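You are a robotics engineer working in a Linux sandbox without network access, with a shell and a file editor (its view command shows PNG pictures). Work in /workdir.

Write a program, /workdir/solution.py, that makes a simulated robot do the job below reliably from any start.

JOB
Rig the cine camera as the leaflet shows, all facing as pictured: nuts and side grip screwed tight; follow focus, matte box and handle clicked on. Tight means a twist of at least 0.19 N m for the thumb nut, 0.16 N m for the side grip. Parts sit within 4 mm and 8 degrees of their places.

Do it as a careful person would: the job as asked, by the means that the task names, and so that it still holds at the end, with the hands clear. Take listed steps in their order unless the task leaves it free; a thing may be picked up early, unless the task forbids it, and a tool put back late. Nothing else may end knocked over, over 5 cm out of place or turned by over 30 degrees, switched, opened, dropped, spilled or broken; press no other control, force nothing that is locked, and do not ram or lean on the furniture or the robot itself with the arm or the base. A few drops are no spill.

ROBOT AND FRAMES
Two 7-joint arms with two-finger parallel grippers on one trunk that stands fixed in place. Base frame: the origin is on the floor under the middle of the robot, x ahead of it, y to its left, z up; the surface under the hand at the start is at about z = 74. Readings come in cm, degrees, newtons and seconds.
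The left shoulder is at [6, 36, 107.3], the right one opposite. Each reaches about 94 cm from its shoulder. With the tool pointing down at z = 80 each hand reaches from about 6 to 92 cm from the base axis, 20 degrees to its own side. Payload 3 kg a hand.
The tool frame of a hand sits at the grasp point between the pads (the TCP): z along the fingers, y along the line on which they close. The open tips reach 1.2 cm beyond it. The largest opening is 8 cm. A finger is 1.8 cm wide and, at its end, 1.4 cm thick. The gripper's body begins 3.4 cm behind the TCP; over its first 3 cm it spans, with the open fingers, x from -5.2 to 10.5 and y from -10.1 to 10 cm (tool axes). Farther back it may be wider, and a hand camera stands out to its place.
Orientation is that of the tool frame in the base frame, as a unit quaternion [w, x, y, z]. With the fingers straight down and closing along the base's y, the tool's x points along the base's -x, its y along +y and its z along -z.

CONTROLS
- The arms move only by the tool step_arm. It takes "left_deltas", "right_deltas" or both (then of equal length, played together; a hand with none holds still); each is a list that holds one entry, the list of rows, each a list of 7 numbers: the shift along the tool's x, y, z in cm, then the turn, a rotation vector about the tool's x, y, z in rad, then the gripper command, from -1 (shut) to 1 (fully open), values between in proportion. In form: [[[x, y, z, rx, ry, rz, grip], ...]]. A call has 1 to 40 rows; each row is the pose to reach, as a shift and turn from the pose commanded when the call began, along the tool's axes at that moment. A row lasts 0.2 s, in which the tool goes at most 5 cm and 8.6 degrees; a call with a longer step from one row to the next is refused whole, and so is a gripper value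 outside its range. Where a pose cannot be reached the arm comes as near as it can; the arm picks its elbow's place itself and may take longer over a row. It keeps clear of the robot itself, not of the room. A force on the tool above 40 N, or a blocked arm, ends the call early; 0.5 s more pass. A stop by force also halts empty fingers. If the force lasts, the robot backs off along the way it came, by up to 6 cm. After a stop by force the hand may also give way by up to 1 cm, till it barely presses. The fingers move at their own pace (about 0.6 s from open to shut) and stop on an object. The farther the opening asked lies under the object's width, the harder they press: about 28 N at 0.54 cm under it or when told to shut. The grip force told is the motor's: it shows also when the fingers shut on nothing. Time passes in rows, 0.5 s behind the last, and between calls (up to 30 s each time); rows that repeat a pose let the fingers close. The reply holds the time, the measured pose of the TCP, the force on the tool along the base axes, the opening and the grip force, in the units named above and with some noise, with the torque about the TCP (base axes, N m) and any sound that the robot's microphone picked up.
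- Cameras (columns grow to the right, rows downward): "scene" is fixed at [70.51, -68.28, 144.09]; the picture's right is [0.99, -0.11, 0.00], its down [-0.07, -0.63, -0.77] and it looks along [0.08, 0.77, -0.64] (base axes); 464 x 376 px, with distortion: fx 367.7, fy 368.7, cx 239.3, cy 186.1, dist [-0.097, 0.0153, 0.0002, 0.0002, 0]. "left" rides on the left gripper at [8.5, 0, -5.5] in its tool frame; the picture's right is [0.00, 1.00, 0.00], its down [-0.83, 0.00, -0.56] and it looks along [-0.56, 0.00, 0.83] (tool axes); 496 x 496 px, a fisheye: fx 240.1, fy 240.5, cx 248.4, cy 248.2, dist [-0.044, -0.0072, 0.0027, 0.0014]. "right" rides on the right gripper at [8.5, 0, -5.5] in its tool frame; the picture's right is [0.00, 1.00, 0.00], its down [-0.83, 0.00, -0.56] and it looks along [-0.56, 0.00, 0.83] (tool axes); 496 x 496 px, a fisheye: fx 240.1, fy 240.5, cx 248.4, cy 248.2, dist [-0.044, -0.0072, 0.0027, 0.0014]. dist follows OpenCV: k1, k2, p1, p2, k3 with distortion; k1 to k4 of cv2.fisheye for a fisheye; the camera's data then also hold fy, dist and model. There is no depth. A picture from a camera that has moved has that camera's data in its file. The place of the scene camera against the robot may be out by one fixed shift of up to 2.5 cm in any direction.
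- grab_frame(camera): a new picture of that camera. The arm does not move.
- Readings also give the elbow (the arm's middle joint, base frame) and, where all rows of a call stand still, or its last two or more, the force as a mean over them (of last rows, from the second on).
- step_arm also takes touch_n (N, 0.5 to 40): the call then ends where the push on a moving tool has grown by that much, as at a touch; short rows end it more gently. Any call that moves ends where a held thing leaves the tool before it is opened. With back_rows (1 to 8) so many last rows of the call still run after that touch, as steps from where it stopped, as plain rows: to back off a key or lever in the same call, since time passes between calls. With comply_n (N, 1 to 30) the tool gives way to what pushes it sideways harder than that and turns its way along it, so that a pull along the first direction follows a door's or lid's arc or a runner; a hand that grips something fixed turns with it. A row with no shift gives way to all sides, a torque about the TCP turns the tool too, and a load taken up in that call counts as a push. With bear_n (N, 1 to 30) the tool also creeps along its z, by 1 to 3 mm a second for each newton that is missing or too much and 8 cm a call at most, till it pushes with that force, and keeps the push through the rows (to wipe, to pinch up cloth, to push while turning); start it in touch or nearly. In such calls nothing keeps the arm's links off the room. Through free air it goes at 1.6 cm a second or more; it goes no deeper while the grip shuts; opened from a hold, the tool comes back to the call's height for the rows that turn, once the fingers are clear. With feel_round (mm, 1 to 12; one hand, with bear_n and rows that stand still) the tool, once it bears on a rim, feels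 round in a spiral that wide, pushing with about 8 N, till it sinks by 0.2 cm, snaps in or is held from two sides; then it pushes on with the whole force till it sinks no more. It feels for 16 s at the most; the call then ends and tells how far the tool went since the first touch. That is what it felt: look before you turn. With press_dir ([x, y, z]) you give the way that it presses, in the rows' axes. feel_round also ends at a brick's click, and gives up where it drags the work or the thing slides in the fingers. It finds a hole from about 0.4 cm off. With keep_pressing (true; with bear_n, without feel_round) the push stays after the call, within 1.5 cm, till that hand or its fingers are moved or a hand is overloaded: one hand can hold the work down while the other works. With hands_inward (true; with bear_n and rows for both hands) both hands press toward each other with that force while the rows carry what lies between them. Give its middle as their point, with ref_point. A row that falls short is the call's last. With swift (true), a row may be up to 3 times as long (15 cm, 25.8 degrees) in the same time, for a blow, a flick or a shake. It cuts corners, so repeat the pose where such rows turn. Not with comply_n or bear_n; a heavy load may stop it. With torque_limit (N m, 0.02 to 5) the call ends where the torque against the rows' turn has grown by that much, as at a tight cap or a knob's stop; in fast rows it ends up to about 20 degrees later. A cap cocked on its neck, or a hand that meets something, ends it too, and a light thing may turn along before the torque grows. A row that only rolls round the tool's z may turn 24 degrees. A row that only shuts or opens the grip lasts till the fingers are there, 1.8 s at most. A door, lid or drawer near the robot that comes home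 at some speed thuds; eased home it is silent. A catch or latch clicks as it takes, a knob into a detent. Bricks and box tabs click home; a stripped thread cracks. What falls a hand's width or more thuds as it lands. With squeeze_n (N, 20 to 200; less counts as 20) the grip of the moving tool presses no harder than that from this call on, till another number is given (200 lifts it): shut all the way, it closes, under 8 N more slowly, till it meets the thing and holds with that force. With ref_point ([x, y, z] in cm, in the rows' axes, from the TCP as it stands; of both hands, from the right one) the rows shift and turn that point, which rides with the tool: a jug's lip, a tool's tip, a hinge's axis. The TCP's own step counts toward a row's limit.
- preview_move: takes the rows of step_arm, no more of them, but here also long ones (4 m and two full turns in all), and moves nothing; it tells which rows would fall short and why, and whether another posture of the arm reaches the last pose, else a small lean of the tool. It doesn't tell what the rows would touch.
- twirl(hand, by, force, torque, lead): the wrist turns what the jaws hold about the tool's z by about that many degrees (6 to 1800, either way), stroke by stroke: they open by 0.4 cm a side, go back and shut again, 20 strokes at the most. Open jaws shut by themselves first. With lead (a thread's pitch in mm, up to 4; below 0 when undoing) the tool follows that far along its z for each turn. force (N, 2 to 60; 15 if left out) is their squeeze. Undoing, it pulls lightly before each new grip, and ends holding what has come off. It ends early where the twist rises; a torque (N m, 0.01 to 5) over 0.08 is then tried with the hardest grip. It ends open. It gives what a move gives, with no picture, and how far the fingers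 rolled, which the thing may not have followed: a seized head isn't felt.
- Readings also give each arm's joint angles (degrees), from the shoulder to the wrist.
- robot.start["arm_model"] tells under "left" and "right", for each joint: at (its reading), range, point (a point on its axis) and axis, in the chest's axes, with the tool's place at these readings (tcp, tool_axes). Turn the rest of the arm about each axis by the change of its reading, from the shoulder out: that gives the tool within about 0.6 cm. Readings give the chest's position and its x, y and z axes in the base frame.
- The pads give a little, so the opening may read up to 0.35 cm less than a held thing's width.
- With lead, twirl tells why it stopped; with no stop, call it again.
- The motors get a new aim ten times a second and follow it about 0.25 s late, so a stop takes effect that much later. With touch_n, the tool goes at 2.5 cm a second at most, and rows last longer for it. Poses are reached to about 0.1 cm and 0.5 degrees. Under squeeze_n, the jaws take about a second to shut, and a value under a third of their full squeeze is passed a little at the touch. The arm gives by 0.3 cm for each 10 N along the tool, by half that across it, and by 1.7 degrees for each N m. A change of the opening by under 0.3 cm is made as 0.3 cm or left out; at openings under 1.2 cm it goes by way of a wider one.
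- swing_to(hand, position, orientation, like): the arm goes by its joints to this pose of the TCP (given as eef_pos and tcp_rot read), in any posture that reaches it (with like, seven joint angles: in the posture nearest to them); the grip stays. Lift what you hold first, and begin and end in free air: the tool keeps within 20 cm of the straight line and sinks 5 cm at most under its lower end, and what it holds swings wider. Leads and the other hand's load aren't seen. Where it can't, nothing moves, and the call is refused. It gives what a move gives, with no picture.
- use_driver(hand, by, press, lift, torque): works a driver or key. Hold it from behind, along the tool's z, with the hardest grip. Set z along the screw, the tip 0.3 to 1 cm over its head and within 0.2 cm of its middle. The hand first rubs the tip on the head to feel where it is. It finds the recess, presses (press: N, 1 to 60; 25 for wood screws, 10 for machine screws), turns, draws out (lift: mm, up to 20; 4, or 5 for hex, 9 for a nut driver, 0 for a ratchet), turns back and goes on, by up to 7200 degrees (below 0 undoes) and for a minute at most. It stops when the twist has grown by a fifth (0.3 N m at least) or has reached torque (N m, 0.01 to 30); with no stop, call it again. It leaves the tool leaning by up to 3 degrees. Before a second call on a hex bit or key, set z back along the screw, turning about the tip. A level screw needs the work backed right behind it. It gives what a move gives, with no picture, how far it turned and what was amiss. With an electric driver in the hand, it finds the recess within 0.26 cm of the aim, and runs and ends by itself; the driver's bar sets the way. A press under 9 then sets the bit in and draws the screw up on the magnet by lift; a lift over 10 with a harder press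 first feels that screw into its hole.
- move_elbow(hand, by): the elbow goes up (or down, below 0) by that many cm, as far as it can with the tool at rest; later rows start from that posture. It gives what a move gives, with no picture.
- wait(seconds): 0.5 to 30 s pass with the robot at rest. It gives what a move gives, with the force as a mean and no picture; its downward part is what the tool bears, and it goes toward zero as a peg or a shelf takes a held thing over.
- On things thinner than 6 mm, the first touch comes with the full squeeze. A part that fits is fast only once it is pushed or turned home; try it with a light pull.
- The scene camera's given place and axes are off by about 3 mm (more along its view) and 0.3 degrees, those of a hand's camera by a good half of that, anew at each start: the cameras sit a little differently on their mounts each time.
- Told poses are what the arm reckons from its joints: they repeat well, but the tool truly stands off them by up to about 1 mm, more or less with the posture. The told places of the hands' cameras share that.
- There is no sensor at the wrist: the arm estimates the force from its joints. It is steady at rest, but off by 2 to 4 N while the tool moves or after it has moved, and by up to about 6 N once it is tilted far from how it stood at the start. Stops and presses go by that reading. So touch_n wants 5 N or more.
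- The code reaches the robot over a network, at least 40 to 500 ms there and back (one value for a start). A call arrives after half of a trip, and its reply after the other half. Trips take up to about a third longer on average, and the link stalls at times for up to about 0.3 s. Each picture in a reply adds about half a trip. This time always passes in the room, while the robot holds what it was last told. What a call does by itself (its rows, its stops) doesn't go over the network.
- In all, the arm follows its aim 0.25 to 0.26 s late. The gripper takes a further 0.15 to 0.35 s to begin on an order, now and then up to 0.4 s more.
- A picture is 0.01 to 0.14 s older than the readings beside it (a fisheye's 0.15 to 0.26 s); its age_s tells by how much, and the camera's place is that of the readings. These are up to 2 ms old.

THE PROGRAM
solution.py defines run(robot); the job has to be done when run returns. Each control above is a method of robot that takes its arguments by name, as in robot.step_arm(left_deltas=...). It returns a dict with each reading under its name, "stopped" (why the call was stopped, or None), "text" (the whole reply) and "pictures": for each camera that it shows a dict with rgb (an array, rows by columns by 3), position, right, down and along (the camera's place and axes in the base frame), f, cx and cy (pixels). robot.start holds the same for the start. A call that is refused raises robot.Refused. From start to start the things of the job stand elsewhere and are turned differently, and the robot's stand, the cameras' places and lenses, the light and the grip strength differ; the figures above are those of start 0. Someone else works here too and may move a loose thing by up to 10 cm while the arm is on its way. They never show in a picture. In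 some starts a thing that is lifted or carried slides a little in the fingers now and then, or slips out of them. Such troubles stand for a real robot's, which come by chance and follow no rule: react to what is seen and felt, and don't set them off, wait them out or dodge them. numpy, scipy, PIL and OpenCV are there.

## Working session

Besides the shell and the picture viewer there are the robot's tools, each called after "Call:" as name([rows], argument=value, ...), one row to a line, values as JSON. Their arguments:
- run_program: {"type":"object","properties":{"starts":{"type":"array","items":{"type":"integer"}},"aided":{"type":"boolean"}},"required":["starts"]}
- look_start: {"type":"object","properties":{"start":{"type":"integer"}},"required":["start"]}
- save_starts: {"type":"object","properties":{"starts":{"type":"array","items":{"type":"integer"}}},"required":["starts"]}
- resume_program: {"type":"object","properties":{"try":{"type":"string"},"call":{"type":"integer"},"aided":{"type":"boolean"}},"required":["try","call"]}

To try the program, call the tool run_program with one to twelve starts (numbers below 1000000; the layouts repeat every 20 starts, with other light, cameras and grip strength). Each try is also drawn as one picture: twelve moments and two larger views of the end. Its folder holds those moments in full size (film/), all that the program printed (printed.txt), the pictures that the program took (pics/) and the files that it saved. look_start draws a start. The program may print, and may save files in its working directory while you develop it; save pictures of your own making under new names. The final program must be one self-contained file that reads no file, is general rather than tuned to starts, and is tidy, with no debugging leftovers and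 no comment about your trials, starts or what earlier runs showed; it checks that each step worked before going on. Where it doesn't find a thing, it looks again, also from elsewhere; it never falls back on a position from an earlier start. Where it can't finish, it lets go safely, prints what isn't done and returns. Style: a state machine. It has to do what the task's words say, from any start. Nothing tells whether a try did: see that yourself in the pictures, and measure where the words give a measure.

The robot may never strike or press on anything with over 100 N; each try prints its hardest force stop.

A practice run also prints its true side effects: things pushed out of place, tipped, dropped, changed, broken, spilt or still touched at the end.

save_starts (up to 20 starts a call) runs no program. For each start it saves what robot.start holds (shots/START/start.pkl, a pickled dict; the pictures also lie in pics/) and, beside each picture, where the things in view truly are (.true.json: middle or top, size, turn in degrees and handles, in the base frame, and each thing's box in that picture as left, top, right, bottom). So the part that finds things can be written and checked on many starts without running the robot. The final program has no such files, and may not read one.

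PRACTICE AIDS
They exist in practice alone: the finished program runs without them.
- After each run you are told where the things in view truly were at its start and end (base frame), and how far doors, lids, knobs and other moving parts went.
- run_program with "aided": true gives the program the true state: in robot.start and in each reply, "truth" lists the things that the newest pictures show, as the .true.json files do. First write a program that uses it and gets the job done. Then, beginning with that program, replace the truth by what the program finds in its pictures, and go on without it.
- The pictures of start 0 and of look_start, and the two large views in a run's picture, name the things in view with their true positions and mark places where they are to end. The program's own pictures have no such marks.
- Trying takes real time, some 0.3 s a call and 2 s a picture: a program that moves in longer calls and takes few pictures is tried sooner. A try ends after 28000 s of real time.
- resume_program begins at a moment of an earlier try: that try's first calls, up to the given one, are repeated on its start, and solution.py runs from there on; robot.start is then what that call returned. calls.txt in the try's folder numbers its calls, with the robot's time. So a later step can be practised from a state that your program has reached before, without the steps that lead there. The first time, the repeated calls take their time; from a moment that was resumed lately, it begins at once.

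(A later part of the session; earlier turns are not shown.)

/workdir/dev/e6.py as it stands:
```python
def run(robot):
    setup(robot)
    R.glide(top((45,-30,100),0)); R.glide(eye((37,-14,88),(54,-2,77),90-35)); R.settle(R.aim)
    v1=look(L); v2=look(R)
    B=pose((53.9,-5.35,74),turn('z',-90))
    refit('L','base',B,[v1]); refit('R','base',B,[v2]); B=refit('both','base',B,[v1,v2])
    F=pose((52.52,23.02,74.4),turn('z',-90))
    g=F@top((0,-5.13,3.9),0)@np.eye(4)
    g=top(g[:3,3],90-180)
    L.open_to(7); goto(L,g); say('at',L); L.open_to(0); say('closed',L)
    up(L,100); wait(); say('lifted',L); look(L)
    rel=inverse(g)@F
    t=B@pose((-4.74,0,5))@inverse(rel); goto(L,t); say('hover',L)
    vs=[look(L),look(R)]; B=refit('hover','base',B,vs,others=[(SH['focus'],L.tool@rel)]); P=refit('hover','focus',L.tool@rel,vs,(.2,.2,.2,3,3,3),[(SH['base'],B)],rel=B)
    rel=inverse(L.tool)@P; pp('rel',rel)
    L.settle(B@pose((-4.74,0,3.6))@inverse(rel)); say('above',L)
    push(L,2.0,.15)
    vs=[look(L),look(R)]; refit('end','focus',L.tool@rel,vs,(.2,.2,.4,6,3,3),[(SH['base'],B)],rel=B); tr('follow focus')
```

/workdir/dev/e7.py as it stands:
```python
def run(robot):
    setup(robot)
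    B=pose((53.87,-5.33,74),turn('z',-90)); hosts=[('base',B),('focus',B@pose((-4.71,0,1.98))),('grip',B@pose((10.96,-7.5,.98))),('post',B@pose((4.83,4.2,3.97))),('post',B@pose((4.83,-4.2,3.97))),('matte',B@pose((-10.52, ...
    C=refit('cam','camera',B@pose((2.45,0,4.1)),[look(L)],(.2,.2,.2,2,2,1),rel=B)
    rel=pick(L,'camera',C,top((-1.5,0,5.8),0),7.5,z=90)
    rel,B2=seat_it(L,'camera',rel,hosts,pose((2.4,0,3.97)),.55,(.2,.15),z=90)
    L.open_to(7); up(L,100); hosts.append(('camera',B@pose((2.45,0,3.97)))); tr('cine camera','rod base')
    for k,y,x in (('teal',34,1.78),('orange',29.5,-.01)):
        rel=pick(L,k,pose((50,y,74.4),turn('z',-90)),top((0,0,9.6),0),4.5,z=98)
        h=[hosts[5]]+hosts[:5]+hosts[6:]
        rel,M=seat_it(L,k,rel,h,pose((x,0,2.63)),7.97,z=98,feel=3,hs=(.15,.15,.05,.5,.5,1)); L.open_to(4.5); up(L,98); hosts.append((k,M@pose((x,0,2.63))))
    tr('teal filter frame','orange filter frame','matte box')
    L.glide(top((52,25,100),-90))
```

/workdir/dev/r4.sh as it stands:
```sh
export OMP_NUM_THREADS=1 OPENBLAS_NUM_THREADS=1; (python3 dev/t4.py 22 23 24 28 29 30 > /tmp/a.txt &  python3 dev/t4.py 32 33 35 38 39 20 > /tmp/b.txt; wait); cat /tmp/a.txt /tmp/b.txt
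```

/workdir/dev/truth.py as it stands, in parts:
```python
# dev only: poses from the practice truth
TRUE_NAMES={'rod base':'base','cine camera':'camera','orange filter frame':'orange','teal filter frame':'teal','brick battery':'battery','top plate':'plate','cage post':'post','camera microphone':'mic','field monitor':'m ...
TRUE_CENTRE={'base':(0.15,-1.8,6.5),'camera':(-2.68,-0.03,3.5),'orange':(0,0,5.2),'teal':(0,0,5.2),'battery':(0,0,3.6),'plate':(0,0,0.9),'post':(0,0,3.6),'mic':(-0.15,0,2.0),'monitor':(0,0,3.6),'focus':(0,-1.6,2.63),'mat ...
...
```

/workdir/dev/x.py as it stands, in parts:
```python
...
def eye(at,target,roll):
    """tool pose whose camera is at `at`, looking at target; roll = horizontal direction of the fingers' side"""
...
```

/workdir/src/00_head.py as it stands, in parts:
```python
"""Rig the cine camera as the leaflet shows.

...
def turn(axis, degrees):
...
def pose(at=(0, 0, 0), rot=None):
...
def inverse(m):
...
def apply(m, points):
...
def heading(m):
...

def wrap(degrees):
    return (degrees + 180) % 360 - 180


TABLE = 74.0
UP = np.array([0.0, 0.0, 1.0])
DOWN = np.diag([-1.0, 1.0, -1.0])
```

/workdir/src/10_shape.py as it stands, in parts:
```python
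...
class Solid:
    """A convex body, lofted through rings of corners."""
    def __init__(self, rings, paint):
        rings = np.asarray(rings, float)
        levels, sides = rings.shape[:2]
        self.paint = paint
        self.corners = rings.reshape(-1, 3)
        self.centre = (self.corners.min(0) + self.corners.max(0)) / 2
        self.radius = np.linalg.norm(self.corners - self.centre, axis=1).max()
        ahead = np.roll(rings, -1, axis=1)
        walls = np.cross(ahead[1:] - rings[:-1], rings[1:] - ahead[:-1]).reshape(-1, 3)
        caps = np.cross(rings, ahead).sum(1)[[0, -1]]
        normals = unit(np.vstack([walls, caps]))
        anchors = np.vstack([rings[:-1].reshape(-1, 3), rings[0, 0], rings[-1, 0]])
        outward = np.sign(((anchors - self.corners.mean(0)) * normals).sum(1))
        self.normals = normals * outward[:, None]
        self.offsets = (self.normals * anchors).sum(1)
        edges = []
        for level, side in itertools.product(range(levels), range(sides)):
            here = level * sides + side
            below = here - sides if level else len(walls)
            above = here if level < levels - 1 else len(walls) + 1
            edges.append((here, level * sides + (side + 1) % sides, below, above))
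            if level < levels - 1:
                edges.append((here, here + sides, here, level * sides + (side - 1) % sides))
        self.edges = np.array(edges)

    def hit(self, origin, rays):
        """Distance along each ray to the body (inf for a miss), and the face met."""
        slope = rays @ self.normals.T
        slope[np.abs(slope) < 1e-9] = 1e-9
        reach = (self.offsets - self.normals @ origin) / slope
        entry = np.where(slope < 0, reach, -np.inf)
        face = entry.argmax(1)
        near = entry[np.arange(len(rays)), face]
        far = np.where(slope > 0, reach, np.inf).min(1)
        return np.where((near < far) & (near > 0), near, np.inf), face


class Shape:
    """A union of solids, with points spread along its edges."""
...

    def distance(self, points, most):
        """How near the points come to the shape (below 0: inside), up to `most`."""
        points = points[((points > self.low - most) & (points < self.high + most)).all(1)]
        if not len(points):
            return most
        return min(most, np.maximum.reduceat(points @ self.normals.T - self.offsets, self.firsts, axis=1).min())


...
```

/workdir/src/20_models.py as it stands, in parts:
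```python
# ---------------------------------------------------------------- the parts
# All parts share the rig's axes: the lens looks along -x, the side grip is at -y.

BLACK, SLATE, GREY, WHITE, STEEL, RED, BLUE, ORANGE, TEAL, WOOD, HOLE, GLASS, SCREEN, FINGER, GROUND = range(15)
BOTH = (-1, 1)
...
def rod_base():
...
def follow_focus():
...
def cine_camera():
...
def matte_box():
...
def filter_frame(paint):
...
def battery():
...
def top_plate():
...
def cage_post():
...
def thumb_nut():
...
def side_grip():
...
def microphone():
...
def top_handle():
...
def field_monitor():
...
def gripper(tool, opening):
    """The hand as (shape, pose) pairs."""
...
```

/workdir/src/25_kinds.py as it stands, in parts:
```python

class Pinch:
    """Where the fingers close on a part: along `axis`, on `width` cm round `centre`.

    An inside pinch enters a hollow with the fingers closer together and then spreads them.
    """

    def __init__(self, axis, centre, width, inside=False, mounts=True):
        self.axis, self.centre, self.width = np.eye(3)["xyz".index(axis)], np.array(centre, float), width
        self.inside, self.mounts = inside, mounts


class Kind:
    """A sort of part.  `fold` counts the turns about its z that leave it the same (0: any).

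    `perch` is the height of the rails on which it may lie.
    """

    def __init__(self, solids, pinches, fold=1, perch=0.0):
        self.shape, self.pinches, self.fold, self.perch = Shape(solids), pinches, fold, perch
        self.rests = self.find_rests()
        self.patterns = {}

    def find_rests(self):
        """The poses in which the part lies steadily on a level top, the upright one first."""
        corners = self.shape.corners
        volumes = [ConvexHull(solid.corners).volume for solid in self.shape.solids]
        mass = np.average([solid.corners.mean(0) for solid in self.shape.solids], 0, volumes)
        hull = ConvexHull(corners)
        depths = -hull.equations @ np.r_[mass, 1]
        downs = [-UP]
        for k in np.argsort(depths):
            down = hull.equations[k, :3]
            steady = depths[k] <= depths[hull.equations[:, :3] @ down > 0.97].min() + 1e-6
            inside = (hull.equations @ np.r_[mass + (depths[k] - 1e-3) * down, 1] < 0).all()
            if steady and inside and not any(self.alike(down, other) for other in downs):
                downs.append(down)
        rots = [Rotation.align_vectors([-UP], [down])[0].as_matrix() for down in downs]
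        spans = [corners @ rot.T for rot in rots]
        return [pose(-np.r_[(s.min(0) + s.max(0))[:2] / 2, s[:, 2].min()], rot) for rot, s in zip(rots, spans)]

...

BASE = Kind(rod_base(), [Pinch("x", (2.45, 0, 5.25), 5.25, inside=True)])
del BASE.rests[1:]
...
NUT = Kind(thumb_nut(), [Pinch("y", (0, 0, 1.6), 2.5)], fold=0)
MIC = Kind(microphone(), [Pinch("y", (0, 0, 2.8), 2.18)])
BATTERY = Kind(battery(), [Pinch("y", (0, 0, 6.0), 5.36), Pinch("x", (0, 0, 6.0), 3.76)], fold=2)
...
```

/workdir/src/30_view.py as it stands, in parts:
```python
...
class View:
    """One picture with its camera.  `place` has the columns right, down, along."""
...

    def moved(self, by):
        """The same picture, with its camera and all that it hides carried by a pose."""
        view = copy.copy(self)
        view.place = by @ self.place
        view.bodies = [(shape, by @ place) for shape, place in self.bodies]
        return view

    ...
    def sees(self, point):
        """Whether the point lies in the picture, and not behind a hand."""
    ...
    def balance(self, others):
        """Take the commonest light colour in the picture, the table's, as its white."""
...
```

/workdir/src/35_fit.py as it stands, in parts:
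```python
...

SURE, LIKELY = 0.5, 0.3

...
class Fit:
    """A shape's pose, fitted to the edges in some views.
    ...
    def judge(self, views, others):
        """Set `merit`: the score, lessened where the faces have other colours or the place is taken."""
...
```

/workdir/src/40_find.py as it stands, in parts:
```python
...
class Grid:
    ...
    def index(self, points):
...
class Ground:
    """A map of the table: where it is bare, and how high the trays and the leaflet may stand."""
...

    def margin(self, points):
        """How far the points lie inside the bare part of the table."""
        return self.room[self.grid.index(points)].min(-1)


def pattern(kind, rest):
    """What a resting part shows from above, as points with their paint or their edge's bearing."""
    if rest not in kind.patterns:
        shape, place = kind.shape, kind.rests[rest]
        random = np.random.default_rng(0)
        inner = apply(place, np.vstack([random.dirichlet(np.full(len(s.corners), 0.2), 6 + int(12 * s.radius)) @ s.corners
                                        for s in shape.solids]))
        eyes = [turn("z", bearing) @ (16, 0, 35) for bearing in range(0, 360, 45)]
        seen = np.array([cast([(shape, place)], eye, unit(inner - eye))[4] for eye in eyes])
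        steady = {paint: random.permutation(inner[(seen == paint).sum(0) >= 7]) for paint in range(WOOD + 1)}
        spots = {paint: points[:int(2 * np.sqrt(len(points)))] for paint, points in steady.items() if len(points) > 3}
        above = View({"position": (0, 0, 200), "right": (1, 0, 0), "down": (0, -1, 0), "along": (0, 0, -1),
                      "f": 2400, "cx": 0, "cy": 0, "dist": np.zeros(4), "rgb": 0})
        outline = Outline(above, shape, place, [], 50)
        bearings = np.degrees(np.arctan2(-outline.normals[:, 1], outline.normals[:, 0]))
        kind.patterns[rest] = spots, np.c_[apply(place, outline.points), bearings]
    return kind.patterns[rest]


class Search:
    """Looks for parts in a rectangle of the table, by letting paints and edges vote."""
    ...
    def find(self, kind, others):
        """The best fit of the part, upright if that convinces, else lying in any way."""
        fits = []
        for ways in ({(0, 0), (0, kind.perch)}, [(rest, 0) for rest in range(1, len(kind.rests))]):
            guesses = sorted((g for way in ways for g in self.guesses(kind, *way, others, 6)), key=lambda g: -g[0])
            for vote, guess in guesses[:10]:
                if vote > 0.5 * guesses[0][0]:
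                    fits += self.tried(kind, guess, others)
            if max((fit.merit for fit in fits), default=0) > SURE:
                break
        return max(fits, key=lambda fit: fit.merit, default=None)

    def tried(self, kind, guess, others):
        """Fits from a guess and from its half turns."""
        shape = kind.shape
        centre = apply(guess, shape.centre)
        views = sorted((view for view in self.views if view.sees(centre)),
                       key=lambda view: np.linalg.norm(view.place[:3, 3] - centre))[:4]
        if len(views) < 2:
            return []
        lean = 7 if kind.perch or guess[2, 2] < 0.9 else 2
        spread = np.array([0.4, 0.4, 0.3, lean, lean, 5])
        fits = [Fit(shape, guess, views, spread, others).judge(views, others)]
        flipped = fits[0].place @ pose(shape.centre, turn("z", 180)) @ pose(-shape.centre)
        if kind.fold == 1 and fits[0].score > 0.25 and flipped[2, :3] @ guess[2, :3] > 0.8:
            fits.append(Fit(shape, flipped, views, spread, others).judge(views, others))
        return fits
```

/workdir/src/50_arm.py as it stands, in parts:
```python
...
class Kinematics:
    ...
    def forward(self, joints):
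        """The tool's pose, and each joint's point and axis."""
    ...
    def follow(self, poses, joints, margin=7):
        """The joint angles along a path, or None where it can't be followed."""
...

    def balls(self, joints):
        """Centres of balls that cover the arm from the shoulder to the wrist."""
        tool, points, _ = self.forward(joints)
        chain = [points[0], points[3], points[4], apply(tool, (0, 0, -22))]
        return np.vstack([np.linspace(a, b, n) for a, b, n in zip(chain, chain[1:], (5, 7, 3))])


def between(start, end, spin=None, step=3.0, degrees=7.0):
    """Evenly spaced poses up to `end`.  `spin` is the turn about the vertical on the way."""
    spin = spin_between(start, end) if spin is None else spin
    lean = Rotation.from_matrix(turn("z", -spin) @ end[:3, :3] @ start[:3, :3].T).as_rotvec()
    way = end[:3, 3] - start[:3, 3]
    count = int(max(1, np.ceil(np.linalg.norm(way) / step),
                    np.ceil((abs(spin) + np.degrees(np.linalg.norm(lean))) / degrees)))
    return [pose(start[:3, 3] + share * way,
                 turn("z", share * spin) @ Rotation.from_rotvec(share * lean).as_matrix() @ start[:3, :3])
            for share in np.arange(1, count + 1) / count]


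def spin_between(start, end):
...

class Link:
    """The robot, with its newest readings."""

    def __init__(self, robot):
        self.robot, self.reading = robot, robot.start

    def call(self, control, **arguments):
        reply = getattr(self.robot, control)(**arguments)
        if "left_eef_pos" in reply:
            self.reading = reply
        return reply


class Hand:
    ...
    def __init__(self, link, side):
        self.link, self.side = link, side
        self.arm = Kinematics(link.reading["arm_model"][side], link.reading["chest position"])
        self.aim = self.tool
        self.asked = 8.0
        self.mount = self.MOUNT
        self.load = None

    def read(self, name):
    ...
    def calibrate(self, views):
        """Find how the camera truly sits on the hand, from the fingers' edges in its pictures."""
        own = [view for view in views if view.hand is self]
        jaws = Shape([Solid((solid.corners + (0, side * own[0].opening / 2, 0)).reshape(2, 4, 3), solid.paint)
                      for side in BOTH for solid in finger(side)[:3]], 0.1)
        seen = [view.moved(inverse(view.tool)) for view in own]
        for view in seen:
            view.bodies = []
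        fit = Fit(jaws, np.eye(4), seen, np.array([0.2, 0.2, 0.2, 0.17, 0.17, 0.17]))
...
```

```bash
cd /workdir
python3 - <<'E'
def sub(f,a,b):
    s=open(f).read(); assert a in s,(f,a); open(f,'w').write(s.replace(a,b))
sub('src/40_find.py',"        return max(fits, key=lambda fit: fit.merit, default=None)","        return max(fits, key=lambda fit: fit.merit * (1.15 if tilt(fit.place) < 25 else 1), default=None)")
sub('src/00_head.py','def wrap(','''def tilt(m):
    return np.degrees(np.arccos(np.clip(m[2, 2], -1, 1)))


def lean(tool):
    """Degrees between a hand's fingers and straight down."""
    return 180 - tilt(tool)


def backed(tool, by):
    return tool @ pose((0, 0, -by))


def wrap(''')
sub('src/40_find.py',"        lean = 7 if kind.perch or guess[2, 2] < 0.9 else 2\n        spread = np.array([0.4, 0.4, 0.3, lean, lean, 5])","        rock = 7 if kind.perch or tilt(guess) > 20 else 2\n        spread = np.array([0.4, 0.4, 0.3, rock, rock, 5])")
sub('src/10_shape.py',"        self.paint = paint\n","        self.rings, self.paint = rings, paint\n")
sub('src/10_shape.py',"    def hit(self","    def moved(self, by):\n        return Solid(apply(by, self.rings), self.paint)\n\n    def hit(self")
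sub('src/50_arm.py','''Shape([Solid((solid.corners + (0, side * own[0].opening / 2, 0)).reshape(2, 4, 3), solid.paint)''','''Shape([solid.moved(pose((0, side * own[0].opening / 2, 0)))''')
sub('src/50_arm.py','''class Link:''','''class Trouble(Exception):
    """A step didn't go as it should."""


class Link:''')
sub('src/50_arm.py','''        reply = getattr(self.robot, control)(**arguments)
''','''        try:
            reply = getattr(self.robot, control)(**arguments)
        except self.robot.Refused as refusal:
            raise Trouble(f"{control} was refused: {refusal}") from None
''')
sub('src/50_arm.py',"        self.load = None\n",'''        self.sign = 1 if side == "left" else -1
        self.home = pose((42, 47 * self.sign, 106), DOWN)
''')
sub('src/50_arm.py','''    def balls(self, joints):
        """Centres of balls that cover the arm from the shoulder to the wrist."""
        tool, points, _ = self.forward(joints)
        chain = [points[0], points[3], points[4], apply(tool, (0, 0, -22))]
        return np.vstack([np.linspace(a, b, n) for a, b, n in zip(chain, chain[1:], (5, 7, 3))])
''','''    def spins(self, start, end, joints):
        """The turns about the vertical by which the arm gets from start to end, with its joints there."""
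        short = spin_between(start, end)
        for spin in (short, short - np.copysign(360, short)):
            track = self.follow(between(start, end, spin, 8, 25), joints)
            if track:
                yield spin, track[-1]
''')
sub('src/50_arm.py',"    lean = Rotation.from_matrix(turn","    rock = Rotation.from_matrix(turn")
sub('src/50_arm.py',"np.linalg.norm(lean)","np.linalg.norm(rock)")
sub('src/50_arm.py',"share * lean)","share * rock)")
s=open('src/25_kinds.py').read()
a=s.index('class Pinch'); b=s.index('class Kind')
s=s[:a]+'''class Pinch:
    """Where the fingers close on a part: along `axis`, on `width` cm round `centre`.

    An inside pinch enters a hollow with the fingers closer together and then spreads them.
    One that doesn't `mount` only serves to move the part about on the table.
    """

    def __init__(self, axis, centre, width, inside=False, mounts=True):
        self.axis, self.centre, self.width = np.eye(3)["xyz".index(axis)], np.array(centre, float), width
        self.inside, self.mounts = inside, mounts
        self.openings = [width - 0.9] if inside else [min(8.0, width + more) for more in (2.0, 1.2, 0.55)]

    def tools(self):
        """The hand's poses all round the closing line, in the part's frame."""
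        ahead = np.array([1.0, 0, 0]) if self.axis[2] else -UP
        for side, angle in itertools.product(BOTH, range(-180, 180, 15)):
            z = Rotation.from_rotvec(self.axis * np.radians(angle)).apply(ahead)
            yield pose(self.centre, np.c_[np.cross(side * self.axis, z), side * self.axis, z])


'''+s[b:]
a=s.index('BASE = Kind')
s=s[:a].rstrip()+'''

    def twins(self):
        """The turns that leave the part the same."""
        return [pose(rot=turn("z", angle)) for angle in range(0, 360, 360 // (self.fold or 12))]

    def stands(self, rest):
        """Whether the part can be set down in that rest without toppling."""
        place = self.rests[rest]
        corners = apply(place, self.shape.corners) - apply(place, self.mass)
        rocked = [turn("z", bearing) @ turn("x", 8) @ UP for bearing in range(0, 360, 30)]
        return self.upright if rest == 0 else (corners @ np.transpose(rocked)).min(0).max() < corners[:, 2].min()

    def tidied(self, place):
        """The pose with a round part's y laid level, and a part that nearly stands stood straight."""
        if tilt(place) < 3 and not self.perch:
            rot = turn("z", heading(place) if self.fold else 0)
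            return pose(apply(place, self.shape.centre) - rot @ self.shape.centre, rot)
        return place if self.fold else place @ pose(rot=turn("z", np.degrees(np.arctan2(place[2, 1], place[2, 0]))))


def aside(axis, centre, width):
    return Pinch(axis, centre, width, mounts=False)


BASE = Kind(rod_base(), [Pinch("x", (2.45, 0, 5.25), 5.25, inside=True), aside("y", (10.6, 0, 5.4), 6.28)]
            + [aside("y", (-9.77, side * 3, 2.7), 1.46) for side in BOTH])
del BASE.rests[1:]
FOCUS = Kind(follow_focus(), [Pinch("x", (0, 0, 2.0), 1.76), aside("y", (0, -5.13, 3.9), 5.2),
                              aside("y", (0, -6.15, 2.6), 3.13), aside("z", (0, 0, 1.2), 2.35)])
GRIP = Kind(side_grip(), [Pinch("y", (0, 0, 8.9), 2.9), aside("y", (0, 0, 6.5), 3.05)], fold=0)
POST = Kind(cage_post(), [Pinch("y", (0, 0, 6.3), 1.56)], fold=0)
CAMERA = Kind(cine_camera(), [Pinch("y", (-1.5, 0, 5.8), 5.5), aside("y", (-3, 0, 3.5), 5.5), aside("y", (2.8, 0, 3.5), 5.5),
                              aside("y", (-1.5, 0, 1.2), 5.5), aside("z", (-3, 1.5, 3.5), 6.98), aside("z", (-3, -1.5, 3.5), 6.98)])
MATTE = Kind(matte_box(), [Pinch("y", (0.88, 0, 10.3), 3.9, inside=True), Pinch("y", (1.1, 0, 10.6), 3.9, inside=True)])
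TEAL_FILTER, ORANGE_FILTER = (Kind(filter_frame(paint), [Pinch("y", (0, 0, 9.6), 2.55)], fold=2, upright=False)
                              for paint in (TEAL, ORANGE))
PLATE = Kind(top_plate(), [Pinch("x", (0, 0, 1.25), 6.98)] + [aside("x", (0, side * 4, 0.4), 6.98) for side in BOTH], perch=0.9)
NUT = Kind(thumb_nut(), [Pinch("y", (0, 0, 1.6), 2.5), aside("y", (0, 0, 0.9), 2.5)], fold=0)
MIC = Kind(microphone(), [Pinch("y", (0.15, 0, 2.8), 2.18), aside("x", (-0.37, 0, 2.8), 6.55), aside("z", (0.15, 0, 1.9), 3.75)])
BATTERY = Kind(battery(), [Pinch("y", (0, 0, 6.0), 5.36), Pinch("x", (0, 0, 6.0), 3.76),
                           aside("y", (0, 0, 1.2), 5.36), aside("x", (0, 0, 1.2), 3.76)], fold=2)
HANDLE = Kind(top_handle(), [Pinch("y", (0, 0, 4.0), 2.1), aside("x", (0, 0, 1.9), 2.18), aside("z", (-3, 0, 4.13), 1.7)],
              upright=False)
MONITOR = Kind(field_monitor(), [Pinch("x", (0, 0, 6.0), 1.56), aside("y", (0, 0, 0.9), 2.2), aside("z", (0, 3, 4.4), 5.49),
                                 aside("z", (0, -3, 4.4), 5.49)])
'''
s=s.replace("fold=1, perch=0.0):\n        self.shape, self.pinches, self.fold, self.perch = Shape(solids), pinches, fold, perch\n","""fold=1, perch=0.0, upright=True):
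        self.shape, self.pinches = Shape(solids), pinches
        self.fold, self.perch, self.upright = fold, perch, upright
        self.mass = np.average([solid.corners.mean(0) for solid in solids], 0,
                               [ConvexHull(solid.corners).volume for solid in solids])
""")
s=s.replace("""        corners = self.shape.corners
        volumes = [ConvexHull(solid.corners).volume for solid in self.shape.solids]
        mass = np.average([solid.corners.mean(0) for solid in self.shape.solids], 0, volumes)
""","        corners, mass = self.shape.corners, self.mass\n")
s=s.replace("`perch` is the height of the rails on which it may lie.","`perch` is the height of the rails on which it may lie; `upright` tells if it stands by itself.")
open('src/25_kinds.py','w').write(s)
E
cat > src/60_scene.py <<'E'


# ---------------------------------------------------------------- the leaflet and the scene

class Part:
    """One thing of the job.

    `seat` is its place in the frame of its `host`.  `entry` is the height over the seat at which it
    first meets the host, and `bearing` the side of the rig from which the hand's camera should watch.
    A screwed part slides on down to `thread` cm over its seat and is then turned to `torque`.
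    """

    def __init__(self, name, kind, host=None, seat=(0, 0, 0), entry=0.0, bearing=0, clicks=False, thread=0.0, torque=0.0):
        self.name, self.kind, self.host, self.seat = name, kind, host, pose(seat)
        self.entry, self.bearing, self.clicks, self.thread, self.torque = entry, bearing, clicks, thread, torque
        self.place, self.mounted, self.setbacks = None, False, 0

    @property
    def body(self):
        return self.kind.shape, self.place

    def seats(self):
        return [self.host.place @ self.seat @ twin for twin in self.kind.twins()]


def leaflet():
    """The base, then the parts in the order of the leaflet's steps."""
    base = Part("rod base", BASE)
    matte = Part("matte box", MATTE, base, (-10.65, 0, 1.95), 1.4, 0, clicks=True)
    plate = Part("top plate", PLATE, base, (2.73, 0, 11.17), 1.9, -90)
    handle = Part("top handle", HANDLE, plate, (2.1, 0, 0.77), 0.95, 0, clicks=True)
    return [base,
            Part("follow focus", FOCUS, base, (-4.73, 0, 1.98), 1.4, 90, clicks=True),
            Part("side grip", GRIP, base, (10.96, -7.5, 0.98), 1.22, -90, thread=0.61, torque=0.3),
            *(Part("cage post", POST, base, (4.83, side * 4.2, 3.97), 9.1, side * 90) for side in BOTH),
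            Part("cine camera", CAMERA, base, (2.43, 0, 3.97), 0.55, 180),
            matte,
            Part("teal filter", TEAL_FILTER, matte, (1.78, 0, 2.63), 7.97, 180),
            Part("orange filter", ORANGE_FILTER, matte, (-0.01, 0, 2.63), 7.97, 180),
            plate,
            *(Part("thumb nut", NUT, base, (4.83, side * 4.2, 11.94), 1.1, side * 90, thread=0.55, torque=0.32) for side in BOTH),
            Part("microphone", MIC, plate, (-2.2, 4.0, 0.77), 0.95, 180),
            Part("battery", BATTERY, base, (10.62, 0, 3.97), 1.4, 0),
            handle,
            Part("field monitor", MONITOR, handle, (0, 0, 4.98), 0.95, -90)]


class Hold:
    """A part in a hand: `place` is its pose in the tool frame, `width` the opening on it."""

    def __init__(self, hand, part):
        self.hand, self.part, self.width = hand, part, hand.opening
        self.place = inverse(hand.tool) @ part.place

    def firm(self):
        return abs(self.hand.opening - self.width) < 0.6

    def tool_for(self, place):
        return place @ inverse(self.place)

    def where(self):
        return self.hand.tool @ self.place


class Scene:
    """What is known of the table, and the looks that keep it up to date."""

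    def __init__(self, link):
        self.hands = [Hand(link, side) for side in ("left", "right")]
        self.parts = leaflet()
        self.base = self.parts[0]
        self.ground = self.hold = None

    def other(self, hand):
        return self.hands[hand is self.hands[0]]

    def rig(self):
        return [self.base] + [part for part in self.parts[1:] if part.mounted]

    def bodies(self, *skipped):
        """The things whose places are known, without the one that is held."""
        return [part.body for part in self.parts
                if part.place is not None and part not in skipped and not (self.hold and self.hold.part is part)]

    def load(self, hand, tool):
        return [(self.hold.part.kind.shape, tool @ self.hold.place)] if self.hold and self.hold.hand is hand else []

    def look(self, hand):
        view = hand.look()
        view.hands = [body for each in self.hands for body in gripper(each.tool, each.opening)]
        view.bodies = view.hands + [body for each in self.hands for body in self.load(each, each.tool)]
        view.balance(self.bodies())
        return view

    def fit(self, part, guess, views, spread):
        others = self.bodies(part)
        return Fit(part.kind.shape, guess, views, np.array(spread), others).judge(views, others)

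    def put(self, part, place):
        """Note where a part is; the base takes the mounted parts along."""
        if part is self.base:
            for other in self.rig()[1:]:
                other.place = place @ inverse(part.place) @ other.place
        part.place = place

    def refit_rig(self, views, spread):
        """Fit the base with all that is on it; returns whether it is there."""
        rig, back = self.rig(), inverse(self.base.place)
        shape = Shape([solid.moved(back @ part.place) for part in rig for solid in part.kind.shape.solids])
        level = pose((*self.base.place[:2, 3], TABLE), turn("z", heading(self.base.place)))
        others = self.bodies(*rig)
        fit = Fit(shape, level, views, np.array([spread, spread, 0.08, 0.15, 0.15, 4 * spread]), others)
        if fit.judge(views, others).merit > FAINT:
            self.put(self.base, fit.place)
        return fit.merit > FAINT

    def refit_loose(self, part, views):
        """Fit a loose part near its known place; returns whether it is there."""
        if part is self.base:
            return self.refit_rig(views, 0.5)
        place = part.place
        standing = tilt(place) < 0.01 and place[2, 3] < TABLE + 0.75
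        if standing:
            place = pose((*place[:2, 3], self.ground.level(place[:3, 3])), place[:3, :3])
        rock = 0.5 if standing else 3
        fit = self.fit(part, place, views, (0.4, 0.4, 0.12 if standing else 0.2, rock, rock, 3))
        if fit.merit > LIKELY:
            part.place = part.kind.tidied(fit.place)
        return fit.merit > LIKELY

    def refit_held(self, views):
        """Fit the held part in the tool frame: as it was gripped, unless it has plainly slid."""
        hold, seen = self.hold, []
        for view in views:
            view = copy.copy(view)
            view.bodies = view.hands + self.bodies()
            seen.append(view.moved(inverse(view.tool)))
        shape = hold.part.kind.shape
        fits = [Fit(shape.about(inverse(hold.place)[:3, 3]), pose(rot=hold.place[:3, :3]), seen, np.array(spread)).judge(seen, [])
                for spread in ((0.06, 0.08, 0.06, 0.7, 1.0, 1.2), (0.4, 0.1, 0.4, 1.5, 7, 2))]
        fit = fits[1] if fits[1].merit > 1.12 * fits[0].merit else fits[0]
        if fit.merit > FAINT:
            hold.place = fit.place @ pose(-inverse(hold.place)[:3, 3])
        return fit.merit > FAINT

    def take_stock(self, views):
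        """Bring all places up to date from views of the whole table."""
        if self.base.place is not None and not self.refit_rig(views, 0.5):
            if not self.find_rig(views):
                raise Trouble("the rod base isn't to be seen")
        loose = [part for part in self.parts if not part.mounted and not (self.hold and self.hold.part is part)]
        for part in loose:
            if part.place is not None and part is not self.base:
                near = nearest_views(views, apply(part.place, part.kind.shape.centre))
                if not near or not self.refit_loose(part, near):
                    part.place = None
        missing = sorted((part for part in loose if part.place is None), key=lambda part: SEARCH_ORDER.index(part.kind))
        if missing:
            search = Search(views, self.ground or Ground(views, []), *REACH)
            for part in missing:
                fit = search.find(part.kind, self.bodies())
                if fit and fit.merit > LIKELY:
                    part.place = part.kind.tidied(fit.place)
        if self.ground is None or self.base.place is not None and not self.base.mounted:
            self.ground = Ground(views, self.bodies())

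    def find_rig(self, views):
        rig, back = self.rig(), inverse(self.base.place)
        kind = Kind([solid.moved(back @ part.place) for part in rig for solid in part.kind.shape.solids], [])
        del kind.rests[1:]
        fit = Search(views, self.ground, *REACH).find(kind, self.bodies(*rig))
        if fit and fit.merit > FAINT:
            self.put(self.base, kind.tidied(fit.place))
            return self.refit_rig(views, 0.3)
        return False


REACH = (30, -68), (98, 68)
SEARCH_ORDER = [BASE, ORANGE_FILTER, TEAL_FILTER, BATTERY, CAMERA, POST, GRIP, HANDLE, MATTE, FOCUS, NUT, PLATE, MIC, MONITOR]
E
python3 - <<'E'
def sub(f,a,b):
    s=open(f).read(); assert a in s,(f,a); open(f,'w').write(s.replace(a,b))
sub('/workdir/src/35_fit.py',"SURE, LIKELY = 0.5, 0.3","SURE, LIKELY, FAINT = 0.5, 0.3, 0.22")
sub('/workdir/src/10_shape.py',"    def distance(self",'''    def about(self, point):
        """The same shape with its origin at the point."""
        return Shape([solid.moved(pose(-point)) for solid in self.solids], 0.15)

    def distance(self''')
f='/workdir/src/40_find.py'
sub(f,'''        centre = apply(guess, shape.centre)
        views = sorted((view for view in self.views if view.sees(centre)),
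                       key=lambda view: np.linalg.norm(view.place[:3, 3] - centre))[:4]
''','''        views = nearest_views(self.views, apply(guess, shape.centre))
''')
sub(f,'def pattern(kind','''def nearest_views(views, point):
    return sorted((view for view in views if view.sees(point)), key=lambda view: np.linalg.norm(view.place[:3, 3] - point))[:4]


def pattern(kind''')
sub(f,'    def margin(self','''    def level(self, point):
        """The height of what lies under a point: the table, or a tray's floor."""
        return TABLE if self.bare[self.grid.index(point)] else TABLE + 0.4

    def margin(self''')
E
```

```text
(no output)
```

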